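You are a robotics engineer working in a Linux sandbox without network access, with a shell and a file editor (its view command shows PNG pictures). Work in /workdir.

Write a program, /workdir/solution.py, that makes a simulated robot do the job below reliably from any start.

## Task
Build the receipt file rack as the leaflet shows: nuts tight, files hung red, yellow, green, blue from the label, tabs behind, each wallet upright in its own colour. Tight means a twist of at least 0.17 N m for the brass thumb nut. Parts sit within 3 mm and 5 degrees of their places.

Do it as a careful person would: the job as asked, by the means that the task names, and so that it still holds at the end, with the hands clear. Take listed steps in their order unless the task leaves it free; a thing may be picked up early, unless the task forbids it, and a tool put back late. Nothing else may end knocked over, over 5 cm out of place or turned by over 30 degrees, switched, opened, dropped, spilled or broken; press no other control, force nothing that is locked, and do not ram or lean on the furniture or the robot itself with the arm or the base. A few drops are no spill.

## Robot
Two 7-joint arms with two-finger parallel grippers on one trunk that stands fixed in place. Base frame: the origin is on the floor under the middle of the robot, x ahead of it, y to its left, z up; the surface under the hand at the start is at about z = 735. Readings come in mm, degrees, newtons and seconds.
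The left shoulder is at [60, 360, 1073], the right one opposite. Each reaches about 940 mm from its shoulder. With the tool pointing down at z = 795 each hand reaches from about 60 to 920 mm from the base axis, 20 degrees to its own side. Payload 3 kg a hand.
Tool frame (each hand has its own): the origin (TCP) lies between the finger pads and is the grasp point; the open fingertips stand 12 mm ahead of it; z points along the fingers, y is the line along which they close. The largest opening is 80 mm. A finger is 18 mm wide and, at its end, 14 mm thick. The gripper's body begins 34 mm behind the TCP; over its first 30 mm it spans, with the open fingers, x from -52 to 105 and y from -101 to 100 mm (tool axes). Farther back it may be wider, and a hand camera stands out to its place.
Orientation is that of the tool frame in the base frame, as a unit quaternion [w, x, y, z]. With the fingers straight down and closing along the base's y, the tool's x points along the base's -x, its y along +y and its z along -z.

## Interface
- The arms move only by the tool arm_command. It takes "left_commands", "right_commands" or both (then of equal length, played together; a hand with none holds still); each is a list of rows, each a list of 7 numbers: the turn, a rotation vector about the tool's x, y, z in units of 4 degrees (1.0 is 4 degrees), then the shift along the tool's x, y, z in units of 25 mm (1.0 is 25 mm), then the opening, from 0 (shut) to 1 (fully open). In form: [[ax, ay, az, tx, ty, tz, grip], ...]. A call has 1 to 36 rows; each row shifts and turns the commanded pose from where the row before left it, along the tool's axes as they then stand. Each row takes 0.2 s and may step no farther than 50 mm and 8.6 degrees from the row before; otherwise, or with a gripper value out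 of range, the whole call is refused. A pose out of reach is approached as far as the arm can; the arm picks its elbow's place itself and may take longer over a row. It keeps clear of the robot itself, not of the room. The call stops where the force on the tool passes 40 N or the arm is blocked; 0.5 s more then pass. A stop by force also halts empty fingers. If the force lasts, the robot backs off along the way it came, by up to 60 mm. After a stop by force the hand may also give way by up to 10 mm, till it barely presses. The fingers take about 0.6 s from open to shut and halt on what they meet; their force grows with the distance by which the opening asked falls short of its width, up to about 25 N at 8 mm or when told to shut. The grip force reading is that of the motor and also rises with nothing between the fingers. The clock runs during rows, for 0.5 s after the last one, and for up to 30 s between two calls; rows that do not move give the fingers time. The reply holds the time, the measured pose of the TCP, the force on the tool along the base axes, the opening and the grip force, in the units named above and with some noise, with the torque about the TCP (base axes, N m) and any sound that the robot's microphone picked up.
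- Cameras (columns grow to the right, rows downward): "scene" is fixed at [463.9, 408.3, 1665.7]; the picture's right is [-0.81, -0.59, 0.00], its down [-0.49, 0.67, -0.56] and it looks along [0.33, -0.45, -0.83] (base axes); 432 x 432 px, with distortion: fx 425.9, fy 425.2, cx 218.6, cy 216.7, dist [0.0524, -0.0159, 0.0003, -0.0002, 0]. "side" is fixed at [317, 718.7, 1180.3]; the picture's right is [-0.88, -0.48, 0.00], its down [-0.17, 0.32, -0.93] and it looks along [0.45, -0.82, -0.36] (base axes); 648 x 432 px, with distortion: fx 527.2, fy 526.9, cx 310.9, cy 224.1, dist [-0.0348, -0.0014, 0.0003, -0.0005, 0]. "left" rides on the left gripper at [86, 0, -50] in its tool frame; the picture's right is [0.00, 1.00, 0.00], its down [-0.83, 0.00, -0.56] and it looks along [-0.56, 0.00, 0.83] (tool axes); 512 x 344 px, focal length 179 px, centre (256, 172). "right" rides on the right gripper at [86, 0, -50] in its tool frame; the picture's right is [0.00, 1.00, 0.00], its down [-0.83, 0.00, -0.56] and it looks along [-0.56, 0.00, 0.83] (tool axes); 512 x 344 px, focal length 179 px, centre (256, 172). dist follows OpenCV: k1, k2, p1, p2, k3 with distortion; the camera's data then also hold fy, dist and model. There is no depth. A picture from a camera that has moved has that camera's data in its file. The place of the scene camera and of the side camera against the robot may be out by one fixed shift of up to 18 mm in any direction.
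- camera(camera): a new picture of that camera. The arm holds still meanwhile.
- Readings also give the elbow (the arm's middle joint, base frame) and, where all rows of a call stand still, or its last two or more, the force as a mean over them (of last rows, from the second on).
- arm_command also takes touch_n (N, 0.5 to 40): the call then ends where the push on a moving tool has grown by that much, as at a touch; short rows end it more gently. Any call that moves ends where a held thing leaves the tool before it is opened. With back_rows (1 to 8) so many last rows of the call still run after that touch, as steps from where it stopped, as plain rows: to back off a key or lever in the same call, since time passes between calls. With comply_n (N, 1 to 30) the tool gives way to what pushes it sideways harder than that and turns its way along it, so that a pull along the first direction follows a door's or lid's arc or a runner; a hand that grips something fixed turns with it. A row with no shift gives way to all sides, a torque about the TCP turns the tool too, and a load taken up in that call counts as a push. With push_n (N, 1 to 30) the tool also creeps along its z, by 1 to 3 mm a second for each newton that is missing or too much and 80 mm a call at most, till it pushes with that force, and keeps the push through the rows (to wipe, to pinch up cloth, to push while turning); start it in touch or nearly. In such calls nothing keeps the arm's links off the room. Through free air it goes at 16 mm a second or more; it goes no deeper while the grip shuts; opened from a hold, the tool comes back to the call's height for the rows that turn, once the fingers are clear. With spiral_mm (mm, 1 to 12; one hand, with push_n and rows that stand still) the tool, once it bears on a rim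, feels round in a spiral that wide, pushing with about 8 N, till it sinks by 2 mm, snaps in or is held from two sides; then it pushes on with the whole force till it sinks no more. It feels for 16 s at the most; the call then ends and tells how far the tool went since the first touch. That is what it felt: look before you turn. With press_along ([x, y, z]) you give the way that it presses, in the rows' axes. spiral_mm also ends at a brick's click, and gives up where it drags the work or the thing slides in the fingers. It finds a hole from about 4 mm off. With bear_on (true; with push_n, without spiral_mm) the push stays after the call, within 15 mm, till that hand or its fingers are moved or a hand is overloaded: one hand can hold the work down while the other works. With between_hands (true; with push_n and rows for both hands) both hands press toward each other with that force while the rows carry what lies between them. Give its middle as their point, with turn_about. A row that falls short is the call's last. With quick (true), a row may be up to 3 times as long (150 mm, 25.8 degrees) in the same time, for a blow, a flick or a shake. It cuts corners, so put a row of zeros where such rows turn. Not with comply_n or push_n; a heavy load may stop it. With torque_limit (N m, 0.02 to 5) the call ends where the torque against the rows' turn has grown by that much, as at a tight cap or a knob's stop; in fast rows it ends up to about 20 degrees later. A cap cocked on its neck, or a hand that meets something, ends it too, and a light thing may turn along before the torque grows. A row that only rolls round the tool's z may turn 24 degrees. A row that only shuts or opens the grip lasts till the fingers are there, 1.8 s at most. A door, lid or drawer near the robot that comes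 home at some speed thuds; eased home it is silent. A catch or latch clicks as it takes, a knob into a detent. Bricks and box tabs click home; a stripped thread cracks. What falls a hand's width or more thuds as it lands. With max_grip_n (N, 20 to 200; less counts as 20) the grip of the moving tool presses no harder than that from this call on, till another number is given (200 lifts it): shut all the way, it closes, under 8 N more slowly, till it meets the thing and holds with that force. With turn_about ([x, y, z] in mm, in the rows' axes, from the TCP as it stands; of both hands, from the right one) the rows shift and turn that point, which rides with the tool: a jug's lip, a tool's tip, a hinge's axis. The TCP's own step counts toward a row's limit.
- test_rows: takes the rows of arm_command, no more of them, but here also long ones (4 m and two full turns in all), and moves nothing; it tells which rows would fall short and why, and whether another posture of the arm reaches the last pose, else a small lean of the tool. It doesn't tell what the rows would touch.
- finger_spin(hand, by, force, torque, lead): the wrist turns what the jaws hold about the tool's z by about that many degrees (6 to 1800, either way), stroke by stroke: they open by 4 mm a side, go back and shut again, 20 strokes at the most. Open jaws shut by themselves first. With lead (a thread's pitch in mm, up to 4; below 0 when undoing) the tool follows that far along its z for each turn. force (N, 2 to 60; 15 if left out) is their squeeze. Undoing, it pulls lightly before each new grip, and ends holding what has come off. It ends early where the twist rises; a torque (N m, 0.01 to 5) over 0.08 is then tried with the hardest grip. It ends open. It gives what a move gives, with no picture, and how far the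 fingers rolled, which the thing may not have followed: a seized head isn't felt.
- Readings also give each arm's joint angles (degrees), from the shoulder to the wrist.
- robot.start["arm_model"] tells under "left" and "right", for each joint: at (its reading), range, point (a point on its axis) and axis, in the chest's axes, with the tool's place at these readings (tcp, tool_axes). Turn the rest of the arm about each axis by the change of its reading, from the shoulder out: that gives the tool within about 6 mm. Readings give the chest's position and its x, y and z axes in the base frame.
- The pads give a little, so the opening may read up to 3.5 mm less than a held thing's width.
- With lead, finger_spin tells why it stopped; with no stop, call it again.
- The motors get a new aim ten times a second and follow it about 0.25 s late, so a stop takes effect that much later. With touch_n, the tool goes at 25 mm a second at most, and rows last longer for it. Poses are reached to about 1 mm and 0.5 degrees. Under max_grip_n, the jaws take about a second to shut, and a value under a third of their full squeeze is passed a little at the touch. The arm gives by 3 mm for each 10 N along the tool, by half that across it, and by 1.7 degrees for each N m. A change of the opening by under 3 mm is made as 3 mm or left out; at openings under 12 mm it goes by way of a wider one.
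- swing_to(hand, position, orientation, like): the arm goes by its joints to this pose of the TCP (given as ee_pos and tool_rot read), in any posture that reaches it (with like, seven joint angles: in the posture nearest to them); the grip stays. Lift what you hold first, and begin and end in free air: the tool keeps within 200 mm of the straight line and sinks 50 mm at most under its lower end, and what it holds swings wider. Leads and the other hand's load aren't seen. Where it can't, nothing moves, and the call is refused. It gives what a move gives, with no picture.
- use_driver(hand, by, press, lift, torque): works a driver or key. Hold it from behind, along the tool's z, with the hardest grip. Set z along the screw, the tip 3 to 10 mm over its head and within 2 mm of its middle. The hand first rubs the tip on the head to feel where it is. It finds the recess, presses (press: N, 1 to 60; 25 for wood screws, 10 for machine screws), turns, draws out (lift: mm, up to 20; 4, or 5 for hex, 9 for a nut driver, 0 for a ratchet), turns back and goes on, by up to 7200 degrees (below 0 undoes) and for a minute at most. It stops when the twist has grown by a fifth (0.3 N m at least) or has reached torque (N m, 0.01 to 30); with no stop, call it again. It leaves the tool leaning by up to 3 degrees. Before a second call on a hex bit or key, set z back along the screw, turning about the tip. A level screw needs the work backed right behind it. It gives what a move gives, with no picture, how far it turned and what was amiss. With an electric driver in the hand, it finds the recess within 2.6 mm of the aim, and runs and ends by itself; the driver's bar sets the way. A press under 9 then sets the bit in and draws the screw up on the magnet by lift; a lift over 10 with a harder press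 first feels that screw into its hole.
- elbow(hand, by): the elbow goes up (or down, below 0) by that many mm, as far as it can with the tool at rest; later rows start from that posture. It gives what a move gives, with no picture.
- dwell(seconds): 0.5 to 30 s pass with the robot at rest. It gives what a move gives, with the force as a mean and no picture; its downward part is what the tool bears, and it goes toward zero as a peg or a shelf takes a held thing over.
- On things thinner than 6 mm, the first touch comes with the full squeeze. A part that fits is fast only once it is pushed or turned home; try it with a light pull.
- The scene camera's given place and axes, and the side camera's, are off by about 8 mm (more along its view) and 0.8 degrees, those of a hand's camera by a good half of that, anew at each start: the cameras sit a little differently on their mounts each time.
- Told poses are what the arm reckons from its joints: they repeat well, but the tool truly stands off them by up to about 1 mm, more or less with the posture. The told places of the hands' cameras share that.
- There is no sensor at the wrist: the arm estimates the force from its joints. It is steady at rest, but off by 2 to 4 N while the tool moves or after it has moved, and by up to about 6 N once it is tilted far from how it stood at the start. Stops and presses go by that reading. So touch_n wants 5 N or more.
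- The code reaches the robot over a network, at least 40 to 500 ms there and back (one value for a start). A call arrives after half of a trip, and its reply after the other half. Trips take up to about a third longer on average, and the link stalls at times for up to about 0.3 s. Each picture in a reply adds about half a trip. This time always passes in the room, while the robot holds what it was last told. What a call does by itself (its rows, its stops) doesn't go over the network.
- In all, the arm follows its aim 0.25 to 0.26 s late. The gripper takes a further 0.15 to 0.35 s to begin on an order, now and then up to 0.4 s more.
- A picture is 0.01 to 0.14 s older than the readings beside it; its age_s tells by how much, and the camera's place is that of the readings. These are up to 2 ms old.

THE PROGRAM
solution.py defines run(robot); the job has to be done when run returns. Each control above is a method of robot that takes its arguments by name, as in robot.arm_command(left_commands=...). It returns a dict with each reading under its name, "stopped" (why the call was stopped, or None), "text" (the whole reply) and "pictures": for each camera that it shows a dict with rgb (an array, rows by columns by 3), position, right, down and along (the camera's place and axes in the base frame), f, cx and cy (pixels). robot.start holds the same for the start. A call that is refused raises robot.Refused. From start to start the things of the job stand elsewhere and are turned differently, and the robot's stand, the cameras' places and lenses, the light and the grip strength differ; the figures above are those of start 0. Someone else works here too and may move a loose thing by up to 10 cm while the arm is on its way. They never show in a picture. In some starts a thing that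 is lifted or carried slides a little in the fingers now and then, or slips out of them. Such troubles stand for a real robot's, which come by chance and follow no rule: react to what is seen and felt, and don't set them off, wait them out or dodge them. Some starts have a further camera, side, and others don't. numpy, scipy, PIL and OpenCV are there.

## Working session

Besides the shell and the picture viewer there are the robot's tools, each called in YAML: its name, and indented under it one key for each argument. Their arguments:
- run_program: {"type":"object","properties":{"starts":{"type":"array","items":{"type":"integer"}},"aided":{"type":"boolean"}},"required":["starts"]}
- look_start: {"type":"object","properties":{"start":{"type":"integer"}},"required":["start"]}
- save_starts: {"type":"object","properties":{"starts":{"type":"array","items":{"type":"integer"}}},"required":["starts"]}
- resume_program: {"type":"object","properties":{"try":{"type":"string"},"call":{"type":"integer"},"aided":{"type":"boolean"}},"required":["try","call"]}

Start 0 reads:
time_s: 0.0
left_ee_pos: [405.4, 63.5, 1095.1]
left_tool_rot: [0.0, 0.0, 1.0, 0.0]
left_wrist_force: [0.0, 0.0, 0.0]
left_ft_torque: [0.0, 0.0, 0.0]
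left_gripper_width: 80.1
left_grasp_force: 0.0
left_joint angles: [32.3, -17.1, 7.8, 133.4, 2.5, 63.6, 38.6]
left_elbow: [41.0, 359.0, 1398.9]
right_ee_pos: [570.9, -363.5, 995.9]
right_tool_rot: [0.0, 0.0, 1.0, 0.0]
right_wrist_force: [0.0, 0.0, 0.0]
right_ft_torque: [0.0, 0.0, 0.0]
right_gripper_width: 80.1
right_grasp_force: 0.0
right_joint angles: [-0.1, -0.9, -0.3, 131.5, 0.0, 49.4, -0.4]
right_elbow: [137.9, -360.9, 1390.1]
chest position: [-0.0, 0.1, 1073.0]
chest axes: [[1.0, 0.0, 0.0], [0.0, 1.0, 0.0], [0.0, 0.0, 1.0]]
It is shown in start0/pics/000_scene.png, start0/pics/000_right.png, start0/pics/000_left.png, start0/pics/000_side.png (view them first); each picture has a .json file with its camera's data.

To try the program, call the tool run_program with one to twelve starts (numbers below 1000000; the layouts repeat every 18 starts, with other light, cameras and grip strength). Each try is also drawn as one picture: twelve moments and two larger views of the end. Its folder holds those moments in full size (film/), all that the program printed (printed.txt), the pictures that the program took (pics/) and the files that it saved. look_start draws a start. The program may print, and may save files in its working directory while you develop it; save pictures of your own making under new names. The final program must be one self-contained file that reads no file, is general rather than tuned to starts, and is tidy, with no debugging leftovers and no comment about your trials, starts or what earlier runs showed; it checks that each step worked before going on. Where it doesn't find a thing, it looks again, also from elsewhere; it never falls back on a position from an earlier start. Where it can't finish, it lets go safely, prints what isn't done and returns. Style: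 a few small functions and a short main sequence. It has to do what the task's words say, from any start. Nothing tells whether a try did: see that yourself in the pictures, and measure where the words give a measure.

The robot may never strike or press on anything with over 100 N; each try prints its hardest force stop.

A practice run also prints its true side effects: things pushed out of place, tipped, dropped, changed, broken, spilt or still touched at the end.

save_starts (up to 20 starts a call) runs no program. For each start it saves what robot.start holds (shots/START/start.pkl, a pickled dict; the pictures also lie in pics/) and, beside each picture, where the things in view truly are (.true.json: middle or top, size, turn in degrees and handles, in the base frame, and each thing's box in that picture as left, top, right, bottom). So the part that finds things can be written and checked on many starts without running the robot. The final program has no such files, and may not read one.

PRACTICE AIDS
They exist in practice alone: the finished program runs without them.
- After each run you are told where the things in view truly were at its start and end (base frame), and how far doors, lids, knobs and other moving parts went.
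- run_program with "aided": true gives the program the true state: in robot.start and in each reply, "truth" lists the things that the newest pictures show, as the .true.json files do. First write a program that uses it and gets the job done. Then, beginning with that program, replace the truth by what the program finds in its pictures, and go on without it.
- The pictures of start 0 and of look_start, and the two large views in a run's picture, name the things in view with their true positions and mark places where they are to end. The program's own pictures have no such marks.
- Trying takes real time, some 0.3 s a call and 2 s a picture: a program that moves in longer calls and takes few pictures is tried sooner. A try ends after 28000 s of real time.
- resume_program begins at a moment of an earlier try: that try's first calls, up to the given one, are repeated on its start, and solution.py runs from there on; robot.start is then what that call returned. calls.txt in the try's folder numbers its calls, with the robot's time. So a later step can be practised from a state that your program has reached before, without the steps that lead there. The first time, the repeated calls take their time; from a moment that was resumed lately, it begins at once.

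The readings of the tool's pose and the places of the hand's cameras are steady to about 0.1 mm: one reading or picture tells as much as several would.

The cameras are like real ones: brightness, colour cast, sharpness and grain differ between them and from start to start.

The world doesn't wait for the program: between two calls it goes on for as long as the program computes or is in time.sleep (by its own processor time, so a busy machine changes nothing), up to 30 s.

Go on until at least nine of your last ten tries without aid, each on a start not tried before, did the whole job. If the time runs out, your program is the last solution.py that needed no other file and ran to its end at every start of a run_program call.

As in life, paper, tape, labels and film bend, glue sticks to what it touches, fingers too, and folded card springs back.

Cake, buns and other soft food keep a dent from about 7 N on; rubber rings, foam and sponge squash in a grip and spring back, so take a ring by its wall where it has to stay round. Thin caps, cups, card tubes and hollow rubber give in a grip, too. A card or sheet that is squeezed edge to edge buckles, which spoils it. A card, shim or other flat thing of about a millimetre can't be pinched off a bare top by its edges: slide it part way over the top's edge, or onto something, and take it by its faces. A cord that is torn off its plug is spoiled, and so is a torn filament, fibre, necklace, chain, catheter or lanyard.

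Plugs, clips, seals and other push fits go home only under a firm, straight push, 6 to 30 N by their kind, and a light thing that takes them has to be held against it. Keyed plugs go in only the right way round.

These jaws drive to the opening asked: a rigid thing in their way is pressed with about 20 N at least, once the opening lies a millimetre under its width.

```bash
cd /workdir; ls -laR . | head -60; cat start0/pics/*.json | head -200; nproc; free -g; python3 -V; pip list 2>/dev/null
```

```text
.:
total 16
drwxr-xr-x  4 agent agent 4096 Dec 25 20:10 .
drwxr-xr-x 22 root  root  4096 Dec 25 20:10 ..
drwxr-xr-x  2 agent agent 4096 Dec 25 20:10 pics
drwxr-xr-x  3 agent agent 4096 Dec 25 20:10 start0

./pics:
total 8
drwxr-xr-x 2 agent agent 4096 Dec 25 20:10 .
drwxr-xr-x 4 agent agent 4096 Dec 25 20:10 ..

./start0:
total 12
drwxr-xr-x 3 agent agent 4096 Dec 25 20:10 .
drwxr-xr-x 4 agent agent 4096 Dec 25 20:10 ..
drwxr-xr-x 2 agent agent 4096 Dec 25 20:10 pics

./start0/pics:
total 1216
drwxr-xr-x 2 agent agent   4096 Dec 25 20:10 .
drwxr-xr-x 3 agent agent   4096 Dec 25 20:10 ..
-rw-r--r-- 1 agent agent    194 Jan  1  1970 000_left.json
-rw-r--r-- 1 agent agent 238674 Jan  1  1970 000_left.png
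-rw-r--r-- 1 agent agent    196 Jan  1  1970 000_right.json
-rw-r--r-- 1 agent agent 271076 Jan  1  1970 000_right.png
-rw-r--r-- 1 agent agent    272 Jan  1  1970 000_scene.json
-rw-r--r-- 1 agent agent 291611 Jan  1  1970 000_scene.png
-rw-r--r-- 1 agent agent    276 Jan  1  1970 000_side.json
-rw-r--r-- 1 agent agent 406831 Jan  1  1970 000_side.png
{"position": [319.9, 64.0, 1146.2], "right": [-0.0014, 1.0, -0.0016], "down": [0.8273, 0.0021, 0.5617], "along": [0.5617, -0.0005, -0.8273], "f": 178.9, "cx": 256.0, "cy": 172.0, "age_s": 0.113}{"position": [485.0, -362.9, 1047.6], "right": [-0.0012, 1.0, -0.0012], "down": [0.8276, 0.0016, 0.5614], "along": [0.5614, -0.0004, -0.8276], "f": 178.9, "cx": 256.0, "cy": 172.0, "age_s": 0.115}{"position": [463.9, 408.3, 1665.7], "right": [-0.805, -0.5932, 0.0], "down": [-0.4924, 0.6682, -0.5577], "along": [0.3309, -0.449, -0.83], "f": 425.9, "cx": 218.6, "cy": 216.7, "fy": 425.2, "dist": [0.0524, -0.0159, 0.0003, -0.0002, 0], "model": "radial", "age_s": 0.105}{"position": [317.0, 718.7, 1180.3], "right": [-0.878, -0.4787, 0.0], "down": [-0.1746, 0.3202, -0.9311], "along": [0.4457, -0.8175, -0.3647], "f": 527.2, "cx": 310.9, "cy": 224.1, "fy": 526.9, "dist": [-0.0348, -0.0014, 0.0003, -0.0005, 0], "model": "radial", "age_s": 0.107}2
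               total        used        free      shared  buff/cache   available
Mem:               3           0           3           0           0           3
Swap:              0           0           0
Python 3.13.15
```

View /workdir/start0/pics/000_scene.png

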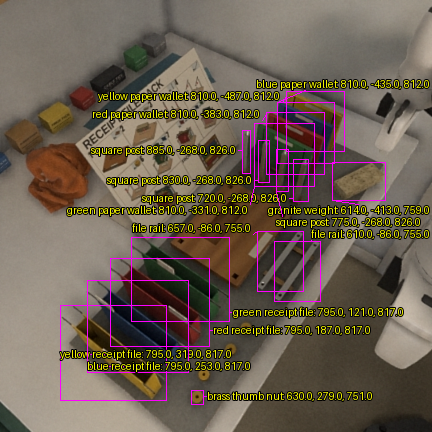

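View /workdir/start0/pics/000_right.png

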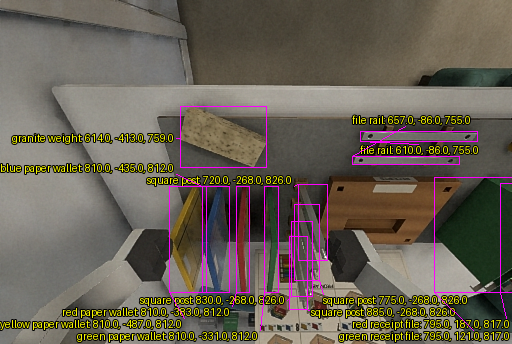

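View /workdir/start0/pics/000_left.png

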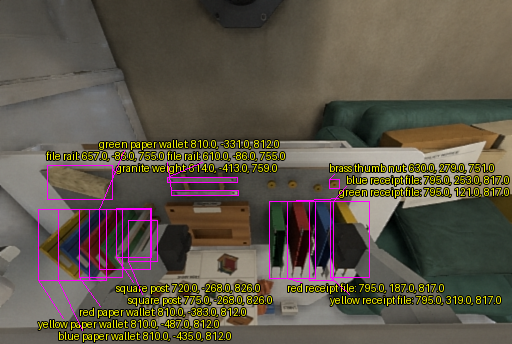

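View /workdir/start0/pics/000_side.png

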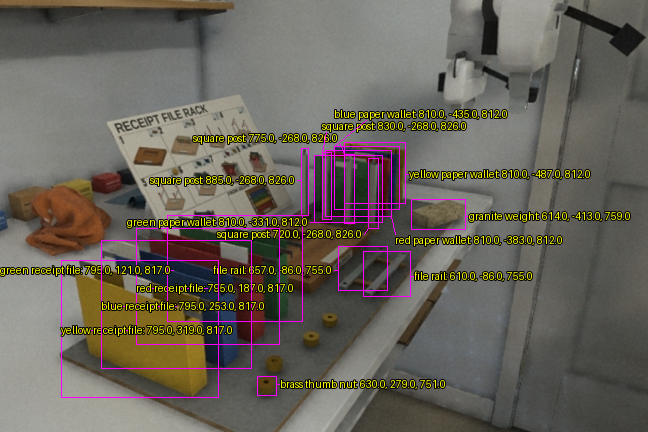

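save_starts:
  starts: [0,1,2,3,4,5,6,7,8,9,10,11,12,13,14,15,16,17]

```text
shots/0: start.pkl, pics/000_scene.true.json, pics/000_right.true.json, pics/000_left.true.json, pics/000_side.true.json
shots/1: start.pkl, pics/000_scene.true.json, pics/000_right.true.json, pics/000_left.true.json, pics/000_side.true.json
shots/2: start.pkl, pics/000_scene.true.json, pics/000_right.true.json, pics/000_left.true.json, pics/000_side.true.json
shots/3: start.pkl, pics/000_scene.true.json, pics/000_right.true.json, pics/000_left.true.json, pics/000_side.true.json
shots/4: start.pkl, pics/000_scene.true.json, pics/000_right.true.json, pics/000_left.true.json, pics/000_side.true.json
shots/5: start.pkl, pics/000_scene.true.json, pics/000_right.true.json, pics/000_left.true.json, pics/000_side.true.json
shots/6: start.pkl, pics/000_scene.true.json, pics/000_right.true.json, pics/000_left.true.json, pics/000_side.true.json
shots/7: start.pkl, pics/000_scene.true.json, pics/000_right.true.json, pics/000_left.true.json, pics/000_side.true.json
shots/8: start.pkl, pics/000_scene.true.json, pics/000_right.true.json, pics/000_left.true.json, pics/000_side.true.json
shots/9: start.pkl, pics/000_scene.true.json, pics/000_right.true.json, pics/000_left.true.json, pics/000_side.true.json
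shots/10: start.pkl, pics/000_scene.true.json, pics/000_right.true.json, pics/000_left.true.json, pics/000_side.true.json
shots/11: start.pkl, pics/000_scene.true.json, pics/000_right.true.json, pics/000_left.true.json, pics/000_side.true.json
shots/12: start.pkl, pics/000_scene.true.json, pics/000_right.true.json, pics/000_left.true.json, pics/000_side.true.json
shots/13: start.pkl, pics/000_scene.true.json, pics/000_right.true.json, pics/000_left.true.json, pics/000_side.true.json
shots/14: start.pkl, pics/000_scene.true.json, pics/000_right.true.json, pics/000_left.true.json, pics/000_side.true.json
shots/15: start.pkl, pics/000_scene.true.json, pics/000_right.true.json, pics/000_left.true.json, pics/000_side.true.json
shots/16: start.pkl, pics/000_scene.true.json, pics/000_right.true.json, pics/000_left.true.json, pics/000_side.true.json
shots/17: start.pkl, pics/000_scene.true.json, pics/000_right.true.json, pics/000_left.true.json, pics/000_side.true.json
```

```bash
cd /workdir; ls shots/0 shots/0/pics; cat shots/0/pics/000_scene.true.json; echo; python3 -c "
import pickle,numpy as np
d=pickle.load(open('shots/0/start.pkl','rb'))
for k,v in d.items():
    if k=='pictures':
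        for c,p in v.items(): print(c,{a:(b.shape if hasattr(b,'shape') else b) for a,b in p.items()})
    else: print(k,repr(v))
"; python3 -c "
import numpy,scipy,cv2,PIL;print(numpy.__version__,scipy.__version__,cv2.__version__,PIL.__version__)"; python3 -c "import matplotlib" ; python3 -c "import numba"; python3 -c "import mujoco"; which gcc g++
```

```text
shots/0:
pics
start.pkl

shots/0/pics:
000_left.json
000_left.png
000_left.true.json
000_right.json
000_right.png
000_right.true.json
000_scene.json
000_scene.png
000_scene.true.json
000_side.json
000_side.png
000_side.true.json
{"time_s": 0.0, "things": [{"name": "granite weight", "centre": [614.0, -413.0, 759.0], "size": [130.0, 50.0, 30.0], "yaw": -114.0, "tilt": 0, "foot_top_z": [744.0, 774.0], "box": [332, 162, 385, 200]}, {"name": "square post", "centre": [720.0, -268.0, 826.0], "size": [12.0, 12.0, 165.0], "yaw": -90.0, "tilt": 0, "foot_top_z": [744.0, 909.0], "box": [293, 159, 308, 201]}, {"name": "square post", "centre": [775.0, -268.0, 826.0], "size": [12.0, 12.0, 165.0], "yaw": -90.0, "tilt": 0, "foot_top_z": [744.0, 909.0], "box": [276, 149, 288, 191]}, {"name": "square post", "centre": [830.0, -268.0, 826.0], "size": [12.0, 12.0, 165.0], "yaw": -90.0, "tilt": 0, "foot_top_z": [744.0, 909.0], "box": [258, 140, 269, 182]}, {"name": "square post", "centre": [885.0, -268.0, 826.0], "size": [12.0, 12.0, 165.0], "yaw": -90.0, "tilt": 0, "foot_top_z": [744.0, 909.0], "box": [242, 130, 250, 173]}, {"name": "file rail", "centre": [610.0, -86.0, 755.0], "size": [188.0, 14.0, 6.0], "yaw": -90.0, "tilt": 0, "foot_top_z": [752.0, 758.0], "box": [274, 241, 320, 301]}, {"name": "file rail", "centre": [657.0, -86.0, 755.0], "size": [188.0, 14.0, 6.0], "yaw": -90.0, "tilt": 0, "foot_top_z": [752.0, 758.0], "box": [257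, 231, 303, 291]}, {"name": "red receipt file", "centre": [795.0, 187.0, 817.0], "size": [237.0, 30.0, 147.0], "yaw": 0.0, "tilt": 0, "foot_top_z": [744.0, 891.0], "box": [110, 258, 209, 346]}, {"name": "red paper wallet", "centre": [810.0, -383.0, 812.0], "size": [164.0, 11.0, 136.0], "yaw": 0.0, "tilt": 0, "foot_top_z": [744.0, 880.0], "box": [266, 112, 324, 174]}, {"name": "yellow receipt file", "centre": [795.0, 319.0, 817.0], "size": [237.0, 30.0, 147.0], "yaw": 0.0, "tilt": 0, "foot_top_z": [744.0, 891.0], "box": [60, 305, 166, 400]}, {"name": "yellow paper wallet", "centre": [810.0, -487.0, 812.0], "size": [164.0, 11.0, 136.0], "yaw": 0.0, "tilt": 0, "foot_top_z": [744.0, 880.0], "box": [286, 91, 344, 151]}, {"name": "green receipt file", "centre": [795.0, 121.0, 817.0], "size": [237.0, 30.0, 147.0], "yaw": 0.0, "tilt": 0, "foot_top_z": [744.0, 891.0], "box": [131, 237, 229, 321]}, {"name": "green paper wallet", "centre": [810.0, -331.0, 812.0], "size": [164.0, 11.0, 136.0], "yaw": 0.0, "tilt": 0, "foot_top_z": [744.0, 880.0], "box": [254, 123, 314, 186]}, {"name": "blue receipt file", "centre": [795.0, 253.0, 817.0], "size": [237.0, 30.0, 147.0], "yaw": 0.0, "tilt": 0, "foot_top_z": [744.0, 891.0], "box": [87, 280, 188, 372]}, {"name": "blue paper wallet", "centre": [810.0, -435.0, 812.0], "size": [164.0, 11.0, 136.0], "yaw": 0.0, "tilt": 0, "foot_top_z": [744.0, 880.0], "box": [277, 102, 334, 163]}, {"name": "brass thumb nut", "centre": [630.0, 279.0, 751.0], "size": [22.0, 22.0, 14.0], "yaw": -90.0, "tilt": 0, "foot_top_z": [744.0, 758.0], "box": [191, 390, 203, 404]}]}
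stopped None
text 'time_s: 0.0\nleft_ee_pos: [405.4, 63.5, 1095.1]\nleft_tool_rot: [0.0, 0.0, 1.0, 0.0]\nleft_wrist_force: [0.0, 0.0, 0.0]\nleft_ft_torque: [0.0, 0.0, 0.0]\nleft_gripper_width: 80.1\nleft_grasp_force: 0.0\nleft_joint angles: [32.3, -17.1, 7.8, 133.4, 2.5, 63.6, 38.6]\nleft_elbow: [41.0, 359.0, 1398.9]\nright_ee_pos: [570.9, -363.5, 995.9]\nright_tool_rot: [0.0, 0.0, 1.0, 0.0]\nright_wrist_force: [0.0, 0.0, 0.0]\nright_ft_torque: [0.0, 0.0, 0.0]\nright_gripper_width: 80.1\nright_grasp_force: 0.0\nright_joint angles: [-0.1, -0.9, -0.3, 131.5, 0.0, 49.4, -0.4]\nright_elbow: [137.9, -360.9, 1390.1]\nchest position: [-0.0, 0.1, 1073.0]\nchest axes: [[1.0, 0.0, 0.0], [0.0, 1.0, 0.0], [0.0, 0.0, 1.0]]'
time_s 0.0
left_ee_pos [405.4, 63.5, 1095.1]
left_tool_rot [0.0, 0.0, 1.0, 0.0]
left_wrist_force [0.0, 0.0, 0.0]
left_ft_torque [0.0, 0.0, 0.0]
left_gripper_width 80.1
left_grasp_force 0.0
left_joint angles [32.3, -17.1, 7.8, 133.4, 2.5, 63.6, 38.6]
left_elbow [41.0, 359.0, 1398.9]
right_ee_pos [570.9, -363.5, 995.9]
right_tool_rot [0.0, 0.0, 1.0, 0.0]
right_wrist_force [0.0, 0.0, 0.0]
right_ft_torque [0.0, 0.0, 0.0]
right_gripper_width 80.1
right_grasp_force 0.0
right_joint angles [-0.1, -0.9, -0.3, 131.5, 0.0, 49.4, -0.4]
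right_elbow [137.9, -360.9, 1390.1]
chest position [-0.0, 0.1, 1073.0]
chest axes [[1.0, 0.0, 0.0], [0.0, 1.0, 0.0], [0.0, 0.0, 1.0]]
scene {'position': (3,), 'right': (3,), 'down': (3,), 'along': (3,), 'f': 425.9, 'cx': 218.6, 'cy': 216.7, 'fy': 425.2, 'dist': (5,), 'model': 'radial', 'age_s': 0.105, 'rgb': (432, 432, 3)}
right {'position': (3,), 'right': (3,), 'down': (3,), 'along': (3,), 'f': 178.9, 'cx': 256.0, 'cy': 172.0, 'age_s': 0.115, 'rgb': (344, 512, 3)}
left {'position': (3,), 'right': (3,), 'down': (3,), 'along': (3,), 'f': 178.9, 'cx': 256.0, 'cy': 172.0, 'age_s': 0.113, 'rgb': (344, 512, 3)}
side {'position': (3,), 'right': (3,), 'down': (3,), 'along': (3,), 'f': 527.2, 'cx': 310.9, 'cy': 224.1, 'fy': 526.9, 'dist': (5,), 'model': 'radial', 'age_s': 0.107, 'rgb': (432, 648, 3)}
arm_model {'left': {'at': [32.28, -17.15, 7.75, 133.43, 2.55, 63.57, 38.56], 'range': [[-164.0, 164.0], [-99.0, 99.0], [-164.0, 164.0], [6.0, 174.0], [-164.0, 164.0], [-33.0, 179.0], [-209.0, 119.0]], 'point': [[60.0, 360.0, 0.0], [60.0, 360.0, 0.0], [-18.8, 409.8, 302.0], [41.3, 358.6, 326.1], [336.7, 118.6, 229.1], [336.7, 118.6, 229.1], [405.5, 63.7, 122.1]], 'axis': [[0.0, 0.0, -1.0], [0.534, 0.8455, 0.0], [0.2493, -0.1574, -0.9556], [0.6381, 0.7689, 0.0398], [-0.7004, 0.5582, 0.4447], [0.6233, 0.782, 0.0], [-0.0004, 0.0003, 1.0]], 'slides': [False, False, False, False, False, False, False], 'tcp': [405.6, 63.6, 22.1], 'tool_axes': [[-1.0, 0.0, -0.0004], [0.0, 1.0, -0.0003], [0.0004, -0.0003, -1.0]]}, 'right': {'at': [-0.05, -0.86, -0.32, 131.47, 0.0, 49.38, -0.37], 'range': [[-164.0, 164.0], [-99.0, 99.0], [-164.0, 164.0], [6.0, 174.0], [-164.0, 164.0], [-33.0, 179.0], [-209.0, 119.0]], 'point': [[60.0, -360.0, 0.0], [60.0, -360.0, 0.0], [55.2, -360.0, 316.0], [137.7, -360.5, 317.2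], [482.9, -362.8, 129.9], [482.9, -362.8, 129.9], [571.0, -363.3, 22.9]], 'axis': [[0.0, 0.0, 1.0], [0.0009, 1.0, 0.0], [-0.015, 0.0, 0.9999], [0.0065, 1.0, 0.0001], [0.7591, -0.0049, -0.6509], [0.0065, 1.0, 0.0001], [0.0001, 0.0001, -1.0]], 'slides': [False, False, False, False, False, False, False], 'tcp': [571.0, -363.3, -77.1], 'tool_axes': [[-1.0, 0.0, -0.0001], [0.0, 1.0, 0.0001], [0.0001, 0.0001, -1.0]]}}
2.3.5 1.16.1 4.12.0 12.3.0Traceback (most recent call last):
  File "<string>", line 1, in <module>
    import matplotlib
ModuleNotFoundError: No module named 'matplotlib'
Traceback (most recent call last):
  File "<string>", line 1, in <module>
    import numba
ModuleNotFoundError: No module named 'numba'
which: no gcc in (/usr/local/sbin:/usr/local/bin:/usr/sbin:/usr/bin:/sbin:/bin)
which: no g++ in (/usr/local/sbin:/usr/local/bin:/usr/sbin:/usr/bin:/sbin:/bin)
```

```bash
cd /workdir; cat > tools_truth.py <<'E'
import json,glob,pickle,numpy as np
def truth(s):
    T={}
    for f in glob.glob(f'shots/{s}/pics/*.true.json'):
        for t in json.load(open(f))['things']:
            T[(t['name'],tuple(t['centre']))]=t
    return [T[k] for k in sorted(T)]
if __name__=='__main__':
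  for s in range(18):
    d=pickle.load(open(f'shots/{s}/start.pkl','rb'))
    print('---',s,[k for k in ('scene','side') if k in d], d['left_ee_pos'],d['right_ee_pos'],d['chest position'], d['scene']['position'])
    out={}
    for t in truth(s):
        out.setdefault(t['name'],[]).append((tuple(int(c) for c in t['centre']),t['yaw'])+((t['size'],) if s<3 or 'gran' in t['name'] else ()))
    for k,v in out.items(): print('  ',k,*v)
E
python3 tools_truth.py | cut -c1-260 | head -130
```

```text
Traceback (most recent call last):
  File "/workdir/tools_truth.py", line 11, in <module>
    print('---',s,[k for k in ('scene','side') if k in d], d['left_ee_pos'],d['right_ee_pos'],d['chest position'], d['scene']['position'])
                                                                                                                   ~^^^^^^^^^
KeyError: 'scene'
```

```bash
cd /workdir; mkdir -p v; python3 -c "
from PIL import Image
import pickle
ims=[]
for s in range(18):
    d=pickle.load(open(f'shots/{s}/start.pkl','rb'))
    ims.append(Image.fromarray(d['scene']['rgb']))
    print(s,ims[-1].size, d['left']['rgb'].shape, d['left']['f'])
W=Image.new('RGB',(432*4,432*3))
for i,im in enumerate(ims[:12]): W.paste(im,(432*(i%4),432*(i//4)))
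W.save('v/scenes.png')
d=pickle.load(open(f'shots/0/start.pkl','rb'))
Image.fromarray(d['side']['rgb']).resize((648*3,432*3),Image.LANCZOS).save('v/side0.png')
"
```

```text
Traceback (most recent call last):
  File "<string>", line 7, in <module>
    ims.append(Image.fromarray(d['scene']['rgb']))
                               ~^^^^^^^^^
KeyError: 'scene'
```

```bash
cd /workdir; sed -i "s/if k in d\]/if k in d['pictures']]/; s/d\['scene'\]/d['pictures']['scene']/" tools_truth.py; python3 tools_truth.py | cut -c1-260 | head -100
```

```text
--- 0 ['scene', 'side'] [405.4, 63.5, 1095.1] [570.9, -363.5, 995.9] [-0.0, 0.1, 1073.0] [ 463.9  408.3 1665.7]
   blue paper wallet ((810, -435, 812), 0.0, [164.0, 11.0, 136.0])
   blue receipt file ((795, 253, 817), 0.0, [237.0, 30.0, 147.0])
   brass thumb nut ((630, 279, 751), -90.0, [22.0, 22.0, 14.0])
   file rail ((610, -86, 755), -90.0, [188.0, 14.0, 6.0]) ((657, -86, 755), -90.0, [188.0, 14.0, 6.0])
   granite weight ((614, -413, 759), -114.0, [130.0, 50.0, 30.0])
   green paper wallet ((810, -331, 812), 0.0, [164.0, 11.0, 136.0])
   green receipt file ((795, 121, 817), 0.0, [237.0, 30.0, 147.0])
   red paper wallet ((810, -383, 812), 0.0, [164.0, 11.0, 136.0])
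   red receipt file ((795, 187, 817), 0.0, [237.0, 30.0, 147.0])
   square post ((720, -268, 826), -90.0, [12.0, 12.0, 165.0]) ((775, -268, 826), -90.0, [12.0, 12.0, 165.0]) ((830, -268, 826), -90.0, [12.0, 12.0, 165.0]) ((885, -268, 826), -90.0, [12.0, 12.0, 165.0])
   yellow paper wallet ((810, -487, 812), 0.0, [164.0, 11.0, 136.0])
   yellow receipt file ((795, 319, 817), 0.0, [237.0, 30.0, 147.0])
--- 1 ['scene', 'side'] [535.4, 199.3, 1021.0] [562.7, -304.1, 1058.7] [-0.1, 0.0, 1073.0] [ 511.4   37.7 1829.3]
   blue paper wallet ((810, -335, 812), 0.0, [164.0, 11.0, 136.0])
   blue receipt file ((795, 353, 817), 0.0, [237.0, 30.0, 147.0])
   brass thumb nut ((630, 379, 751), -90.0, [22.0, 22.0, 14.0])
   file rail ((610, 14, 755), -90.0, [188.0, 14.0, 6.0]) ((657, 14, 755), -90.0, [188.0, 14.0, 6.0])
   granite weight ((612, -281, 759), 171.0, [130.0, 50.0, 30.0])
   green paper wallet ((810, -231, 812), 0.0, [164.0, 11.0, 136.0])
   green receipt file ((795, 221, 817), 0.0, [237.0, 30.0, 147.0])
   red paper wallet ((810, -283, 812), 0.0, [164.0, 11.0, 136.0])
   red receipt file ((795, 287, 817), 0.0, [237.0, 30.0, 147.0])
   square post ((720, -168, 826), -90.0, [12.0, 12.0, 165.0]) ((775, -168, 826), -90.0, [12.0, 12.0, 165.0]) ((830, -168, 826), -90.0, [12.0, 12.0, 165.0]) ((885, -168, 826), -90.0, [12.0, 12.0, 165.0])
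   yellow paper wallet ((810, -387, 812), 0.0, [164.0, 11.0, 136.0])
   yellow receipt file ((795, 419, 817), 0.0, [237.0, 30.0, 147.0])
--- 2 ['scene', 'side'] [483.4, 38.0, 994.6] [451.4, -397.5, 1066.7] [-0.0, -0.1, 1073.0] [ 286.1   -8.  2093.5]
   blue paper wallet ((810, -435, 812), 0.0, [164.0, 11.0, 136.0])
   blue receipt file ((795, 253, 817), 0.0, [237.0, 30.0, 147.0])
   brass thumb nut ((639, 283, 751), -100.0, [22.0, 22.0, 14.0])
   file rail ((610, -86, 755), -90.0, [188.0, 14.0, 6.0]) ((657, -86, 755), -90.0, [188.0, 14.0, 6.0])
   granite weight ((663, -397, 759), -99.0, [130.0, 50.0, 30.0])
   green paper wallet ((810, -331, 812), 0.0, [164.0, 11.0, 136.0])
   green receipt file ((795, 121, 817), 0.0, [237.0, 30.0, 147.0])
   red paper wallet ((810, -383, 812), 0.0, [164.0, 11.0, 136.0])
   red receipt file ((795, 187, 817), 0.0, [237.0, 30.0, 147.0])
   square post ((720, -268, 826), -90.0, [12.0, 12.0, 165.0]) ((775, -268, 826), -90.0, [12.0, 12.0, 165.0]) ((830, -268, 826), -90.0, [12.0, 12.0, 165.0]) ((885, -268, 826), -90.0, [12.0, 12.0, 165.0])
   yellow paper wallet ((810, -487, 812), 0.0, [164.0, 11.0, 136.0])
   yellow receipt file ((795, 319, 817), 0.0, [237.0, 30.0, 147.0])
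--- 3 ['scene', 'side'] [478.5, 79.1, 1065.0] [517.2, -259.6, 1038.6] [-0.1, 0.0, 1073.2] [ 435.4  183.  1777. ]
   blue paper wallet ((810, -335, 812), 0.0)
   blue receipt file ((795, 353, 817), 0.0)
   brass thumb nut ((630, 379, 751), -90.0)
   file rail ((610, 14, 755), -90.0) ((657, 14, 755), -90.0)
   granite weight ((672, -371, 759), -108.0, [130.0, 50.0, 30.0])
   green paper wallet ((810, -231, 812), 0.0)
   green receipt file ((795, 221, 817), 0.0)
   red paper wallet ((810, -283, 812), 0.0)
   red receipt file ((795, 287, 817), 0.0)
   square post ((720, -168, 826), -90.0) ((775, -168, 826), -90.0) ((830, -168, 826), -90.0) ((885, -168, 826), -90.0)
   yellow paper wallet ((810, -387, 812), 0.0)
   yellow receipt file ((795, 419, 817), 0.0)
--- 4 ['scene', 'side'] [667.5, 168.0, 1073.5] [540.7, -316.8, 991.4] [0.1, 0.1, 1073.1] [ 484.8 -250.4 1810.7]
   blue paper wallet ((810, -385, 812), 0.0)
   blue receipt file ((795, 303, 817), 0.0)
   brass thumb nut ((630, 329, 751), -90.0)
   file rail ((610, -36, 755), -90.0) ((657, -36, 755), -90.0)
   granite weight ((645, -433, 759), -115.0, [130.0, 50.0, 30.0])
   green paper wallet ((810, -281, 812), 0.0)
   green receipt file ((795, 171, 817), 0.0)
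   red paper wallet ((810, -333, 812), 0.0)
   red receipt file ((795, 237, 817), 0.0)
   square post ((720, -218, 826), -90.0) ((775, -218, 826), -90.0) ((830, -218, 826), -90.0) ((885, -218, 826), -90.0)
   yellow paper wallet ((810, -437, 812), 0.0)
   yellow receipt file ((795, 369, 817), 0.0)
--- 5 ['scene', 'side'] [601.0, 179.5, 1025.7] [566.5, -331.1, 1081.8] [-0.2, -0.1, 1072.9] [ 502.7  316.1 1755.2]
   blue paper wallet ((810, -335, 812), 0.0)
   blue receipt file ((795, 353, 817), 0.0)
   brass thumb nut ((630, 379, 751), -90.0)
   file rail ((610, 14, 755), -90.0) ((657, 14, 755), -90.0)
   granite weight ((626, -325, 759), 152.0, [130.0, 50.0, 30.0])
   green paper wallet ((810, -231, 812), 0.0)
   green receipt file ((795, 221, 817), 0.0)
   red paper wallet ((810, -283, 812), 0.0)
   red receipt file ((795, 287, 817), 0.0)
   square post ((720, -168, 826), -90.0) ((775, -168, 826), -90.0) ((830, -168, 826), -90.0) ((885, -168, 826), -90.0)
   yellow paper wallet ((810, -387, 812), 0.0)
   yellow receipt file ((795, 419, 817), 0.0)
--- 6 ['scene', 'side'] [610.2, 164.2, 1087.6] [602.1, -327.9, 1063.3] [-0.2, 0.0, 1072.9] [ 887.7   55.9 1811. ]
   blue paper wallet ((810, -335, 812), 0.0)
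   blue receipt file ((795, 353, 817), 0.0)
   brass thumb nut ((642, 397, 751), 102.0)
   file rail ((610, 14, 755), -90.0) ((657, 14, 755), -90.0)
   granite weight ((644, -354, 759), 119.0, [130.0, 50.0, 30.0])
   green paper wallet ((810, -231, 812), 0.0)
   green receipt file ((795, 221, 817), 0.0)
   red paper wallet ((810, -283, 812), 0.0)
   red receipt file ((795, 287, 817), 0.0)
   square post ((720, -168, 826), -90.0) ((775, -168, 826), -90.0) ((830, -168, 826), -90.0) ((885, -168, 826), -90.0)
   yellow paper wallet ((810, -387, 812), 0.0)
   yellow receipt file ((795, 419, 817), 0.0)
--- 7 ['scene', 'side'] [583.9, 116.2, 989.4] [593.0, -283.7, 1061.1] [-0.0, 0.1, 1072.9] [ 480.3  102.4 1814.9]
   blue paper wallet ((810, -335, 812), 0.0)
   blue receipt file ((795, 353, 817), 0.0)
   brass thumb nut ((630, 379, 751), -90.0)
   file rail ((610, 14, 755), -90.0) ((657, 14, 755), -90.0)
   granite weight ((617, -306, 759), -13.0, [130.0, 50.0, 30.0])
   green paper wallet ((810, -231, 812), 0.0)
   green receipt file ((795, 221, 817), 0.0)
   red paper wallet ((810, -283, 812), 0.0)
```

```bash
cd /workdir; mkdir -p v; python3 -c "
from PIL import Image
import pickle
ims=[]
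for s in range(18):
    d=pickle.load(open(f'shots/{s}/start.pkl','rb'))['pictures']
    ims.append(Image.fromarray(d['scene']['rgb']))
    print(s,ims[-1].size, d['left']['rgb'].shape, d['left']['f'],d['right']['f'], list(d))
W=Image.new('RGB',(432*4,432*3))
for i,im in enumerate(ims[:12]): W.paste(im,(432*(i%4),432*(i//4)))
W.save('v/scenes.png')
d=pickle.load(open(f'shots/0/start.pkl','rb'))['pictures']
Image.fromarray(d['side']['rgb']).resize((648*3,432*3),Image.LANCZOS).save('v/side0.png')
"
```

```text
0 (432, 432) (344, 512, 3) 178.9 178.9 ['scene', 'right', 'left', 'side']
1 (432, 432) (344, 512, 3) 178.9 178.9 ['scene', 'right', 'left', 'side']
2 (432, 432) (344, 512, 3) 178.9 178.9 ['scene', 'right', 'left', 'side']
3 (432, 432) (344, 512, 3) 178.9 178.9 ['scene', 'right', 'left', 'side']
4 (432, 432) (344, 512, 3) 178.9 178.9 ['scene', 'right', 'left', 'side']
5 (432, 432) (344, 512, 3) 178.9 178.9 ['scene', 'right', 'left', 'side']
6 (432, 432) (344, 512, 3) 178.9 178.9 ['scene', 'right', 'left', 'side']
7 (432, 432) (344, 512, 3) 178.9 178.9 ['scene', 'right', 'left', 'side']
8 (432, 432) (344, 512, 3) 178.9 178.9 ['scene', 'right', 'left', 'side']
9 (432, 432) (344, 512, 3) 178.9 178.9 ['scene', 'right', 'left', 'side']
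10 (432, 432) (344, 512, 3) 178.9 178.9 ['scene', 'right', 'left', 'side']
11 (432, 432) (344, 512, 3) 178.9 178.9 ['scene', 'right', 'left', 'side']
12 (432, 432) (344, 512, 3) 178.9 178.9 ['scene', 'right', 'left', 'side']
13 (432, 432) (344, 512, 3) 178.9 178.9 ['scene', 'right', 'left', 'side']
14 (432, 432) (344, 512, 3) 178.9 178.9 ['scene', 'right', 'left', 'side']
15 (432, 432) (344, 512, 3) 178.9 178.9 ['scene', 'right', 'left', 'side']
16 (432, 432) (344, 512, 3) 178.9 178.9 ['scene', 'right', 'left', 'side']
17 (432, 432) (344, 512, 3) 178.9 178.9 ['scene', 'right', 'left', 'side']
```

View /workdir/v/scenes.png

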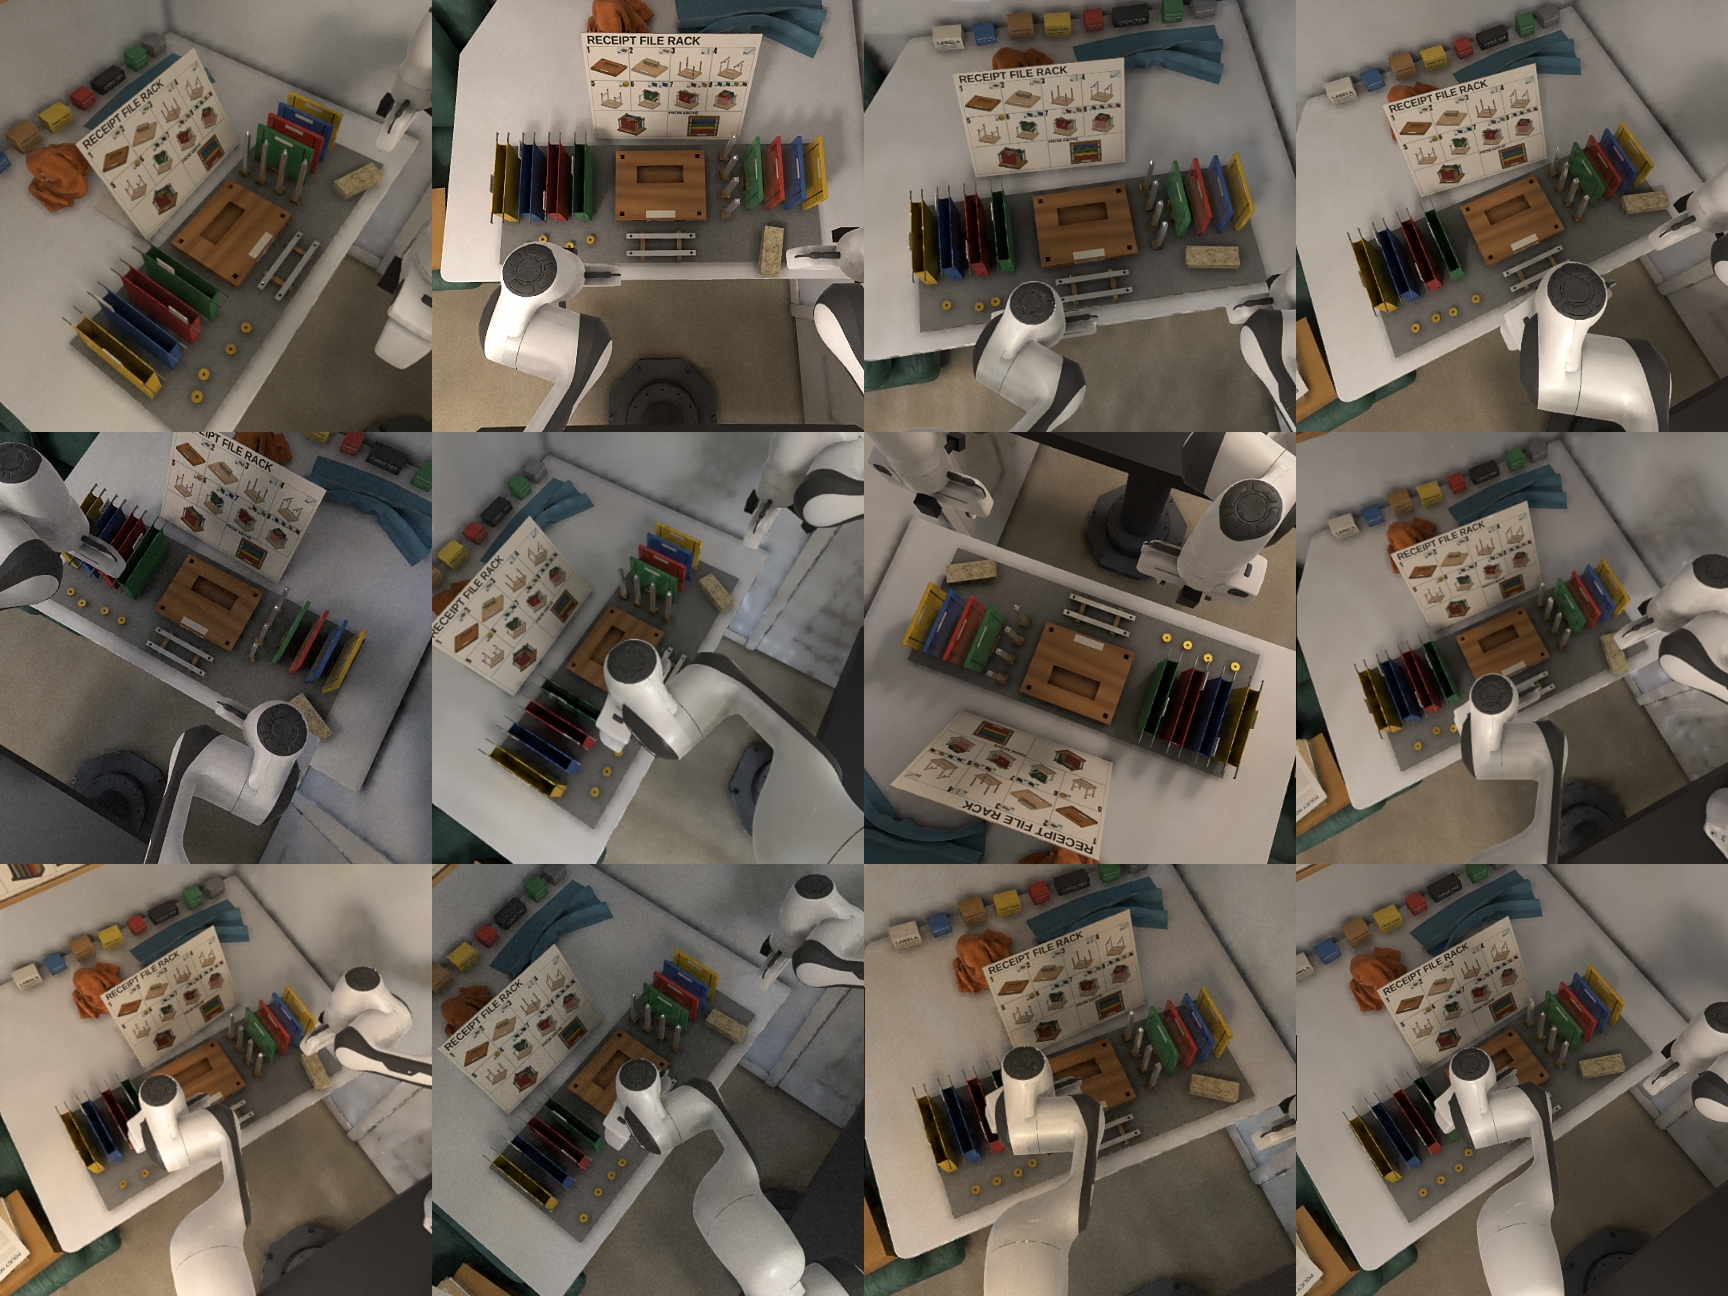

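View /workdir/v/side0.png

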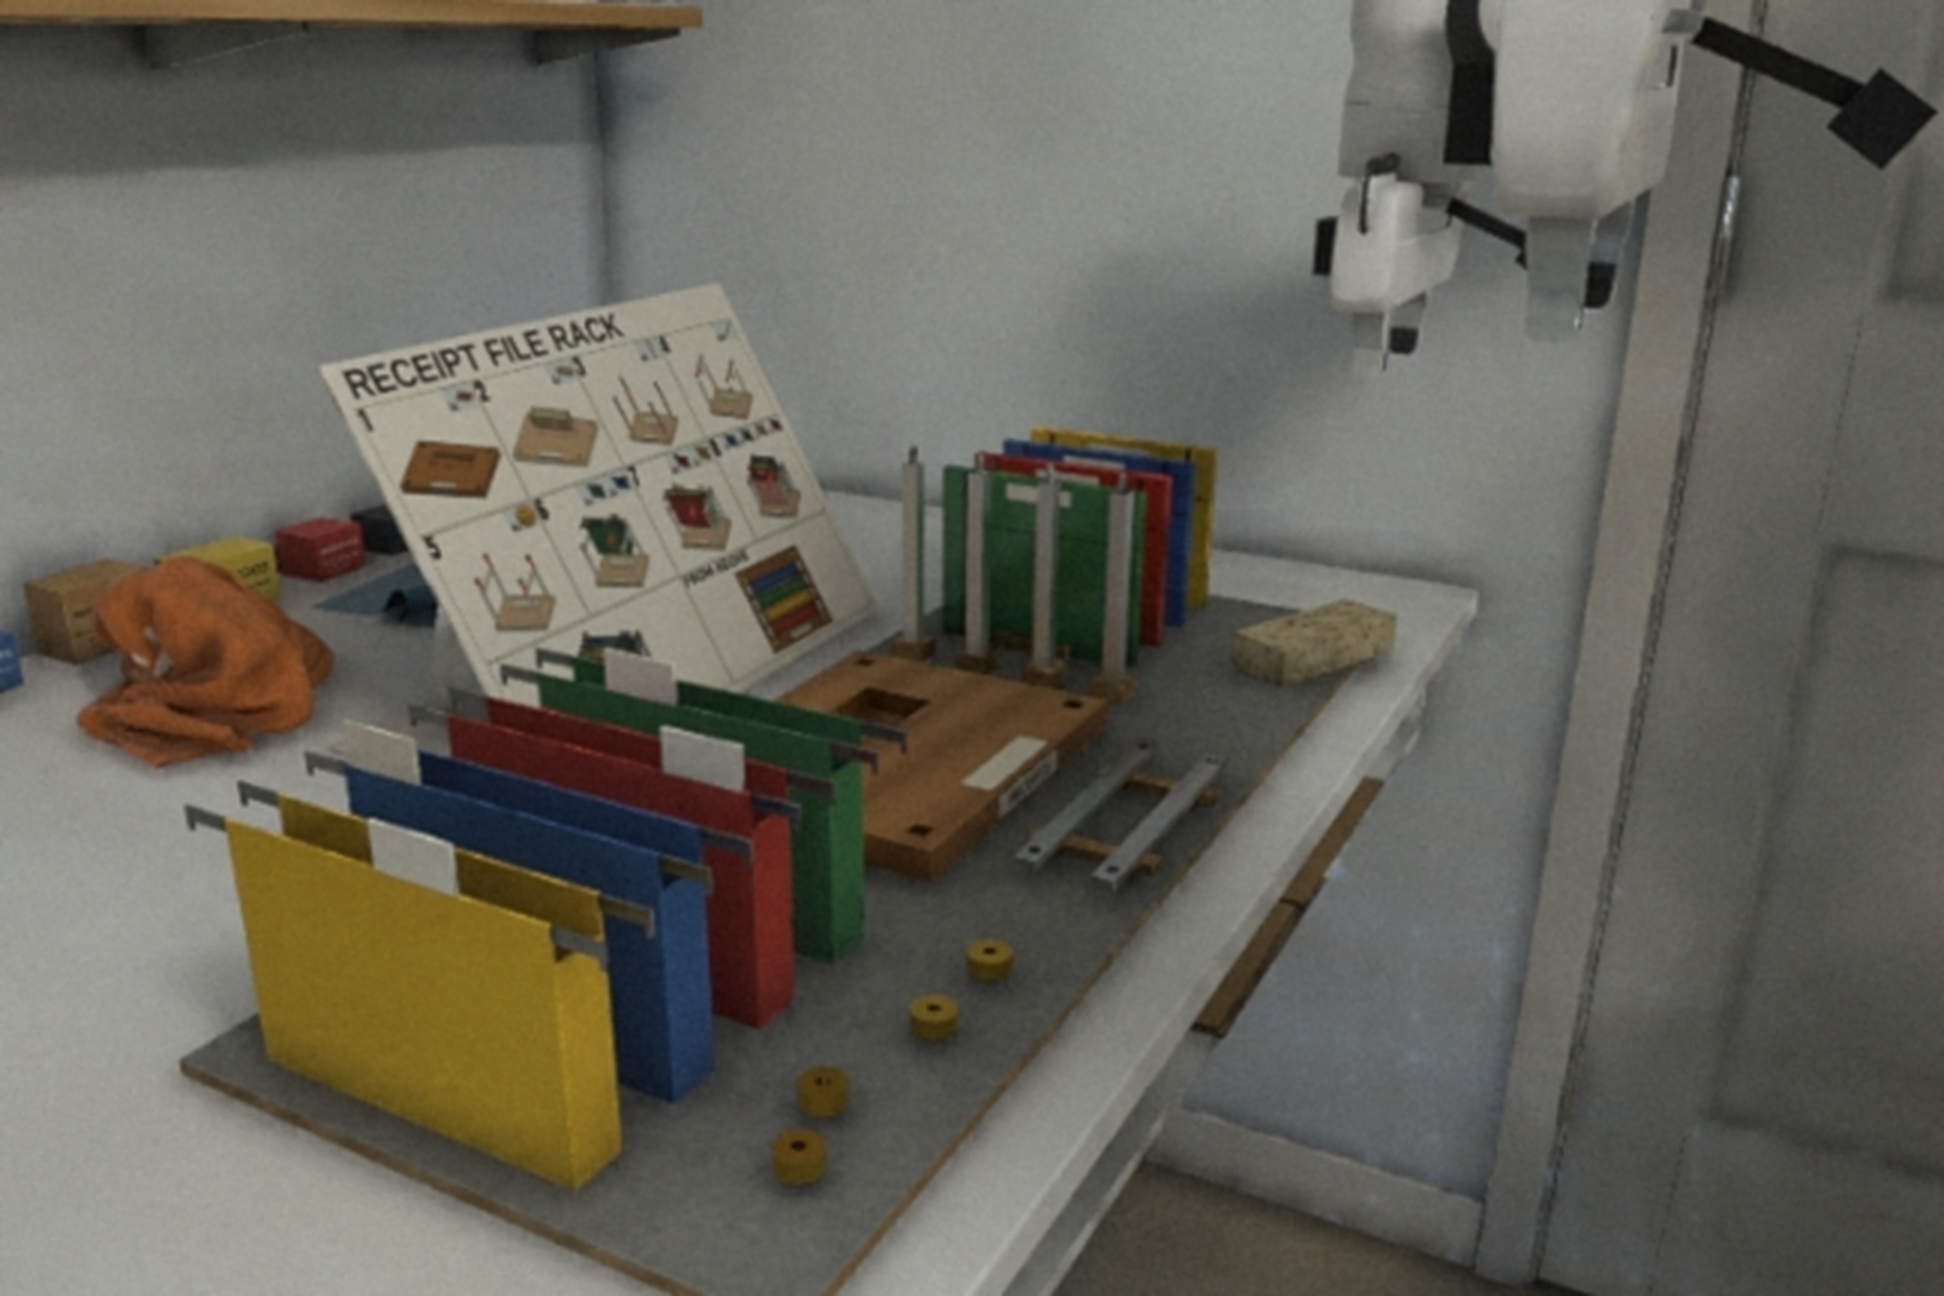

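```bash
cd /workdir; python3 -c "
from tools_truth import *
for s in range(18):
    T=truth(s)
    g=lambda n:[(*[int(c) for c in t['centre']],t['yaw']) for t in T if t['name']==n]
    d=pickle.load(open(f'shots/{s}/start.pkl','rb'))
    print(s,g('file rail'),g('brass thumb nut'),g('granite weight'),[g(c+' receipt file')[0][1] for c in ('red','yellow','green','blue')],[g(c+' paper wallet')[0][1] for c in ('red','yellow','green','blue')], g('square post')[0],len(T))
"
```

```text
0 [(610, -86, 755, -90.0), (657, -86, 755, -90.0)] [(630, 279, 751, -90.0)] [(614, -413, 759, -114.0)] [187, 319, 121, 253] [-383, -487, -331, -435] (720, -268, 826, -90.0) 16
1 [(610, 14, 755, -90.0), (657, 14, 755, -90.0)] [(630, 379, 751, -90.0)] [(612, -281, 759, 171.0)] [287, 419, 221, 353] [-283, -387, -231, -335] (720, -168, 826, -90.0) 16
2 [(610, -86, 755, -90.0), (657, -86, 755, -90.0)] [(639, 283, 751, -100.0)] [(663, -397, 759, -99.0)] [187, 319, 121, 253] [-383, -487, -331, -435] (720, -268, 826, -90.0) 16
3 [(610, 14, 755, -90.0), (657, 14, 755, -90.0)] [(630, 379, 751, -90.0)] [(672, -371, 759, -108.0)] [287, 419, 221, 353] [-283, -387, -231, -335] (720, -168, 826, -90.0) 16
4 [(610, -36, 755, -90.0), (657, -36, 755, -90.0)] [(630, 329, 751, -90.0)] [(645, -433, 759, -115.0)] [237, 369, 171, 303] [-333, -437, -281, -385] (720, -218, 826, -90.0) 16
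5 [(610, 14, 755, -90.0), (657, 14, 755, -90.0)] [(630, 379, 751, -90.0)] [(626, -325, 759, 152.0)] [287, 419, 221, 353] [-283, -387, -231, -335] (720, -168, 826, -90.0) 16
6 [(610, 14, 755, -90.0), (657, 14, 755, -90.0)] [(642, 397, 751, 102.0)] [(644, -354, 759, 119.0)] [287, 419, 221, 353] [-283, -387, -231, -335] (720, -168, 826, -90.0) 16
7 [(610, 14, 755, -90.0), (657, 14, 755, -90.0)] [(630, 379, 751, -90.0)] [(617, -306, 759, -13.0)] [287, 419, 221, 353] [-283, -387, -231, -335] (720, -168, 826, -90.0) 16
8 [(610, 64, 755, -90.0), (657, 64, 755, -90.0)] [(630, 429, 751, -90.0)] [(623, -286, 759, -12.0)] [337, 469, 271, 403] [-233, -337, -181, -285] (720, -118, 826, -90.0) 16
9 [(610, 14, 755, -90.0), (657, 14, 755, -90.0)] [(618, 398, 751, 65.0)] [(634, -324, 759, 3.0)] [287, 419, 221, 353] [-283, -387, -231, -335] (720, -168, 826, -90.0) 16
10 [(610, 14, 755, -90.0), (657, 14, 755, -90.0)] [(630, 379, 751, -90.0)] [(644, -322, 759, 55.0)] [287, 419, 221, 353] [-283, -387, -231, -335] (720, -168, 826, -90.0) 16
11 [(610, 14, 755, -90.0), (657, 14, 755, -90.0)] [(630, 379, 751, -90.0)] [(638, -258, 759, -114.0)] [287, 419, 221, 353] [-283, -387, -231, -335] (720, -168, 826, -90.0) 16
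12 [(610, -36, 755, -90.0), (657, -36, 755, -90.0)] [(630, 329, 751, -90.0)] [(640, -326, 759, -90.0)] [237, 369, 171, 303] [-333, -437, -281, -385] (720, -218, 826, -90.0) 16
13 [(610, -36, 755, -90.0), (657, -36, 755, -90.0)] [(630, 329, 751, -90.0)] [(615, -300, 759, -134.0)] [237, 369, 171, 303] [-333, -437, -281, -385] (720, -218, 826, -90.0) 16
14 [(610, 14, 755, -90.0), (657, 14, 755, -90.0)] [(630, 379, 751, -90.0)] [(673, -292, 759, 99.0)] [287, 419, 221, 353] [-283, -387, -231, -335] (720, -168, 826, -90.0) 16
15 [(610, 14, 755, -90.0), (657, 14, 755, -90.0)] [(630, 397, 751, -14.0)] [(627, -383, 759, -169.0)] [287, 419, 221, 353] [-283, -387, -231, -335] (720, -168, 826, -90.0) 16
16 [(610, -36, 755, -90.0), (657, -36, 755, -90.0)] [(630, 329, 751, -90.0)] [(613, -387, 759, -24.0)] [237, 369, 171, 303] [-333, -437, -281, -385] (720, -218, 826, -90.0) 16
17 [(610, -36, 755, -90.0), (657, -36, 755, -90.0)] [(610, 324, 751, -97.0)] [(626, -394, 759, 60.0)] [237, 369, 171, 303] [-333, -437, -281, -385] (720, -218, 826, -90.0) 16
```

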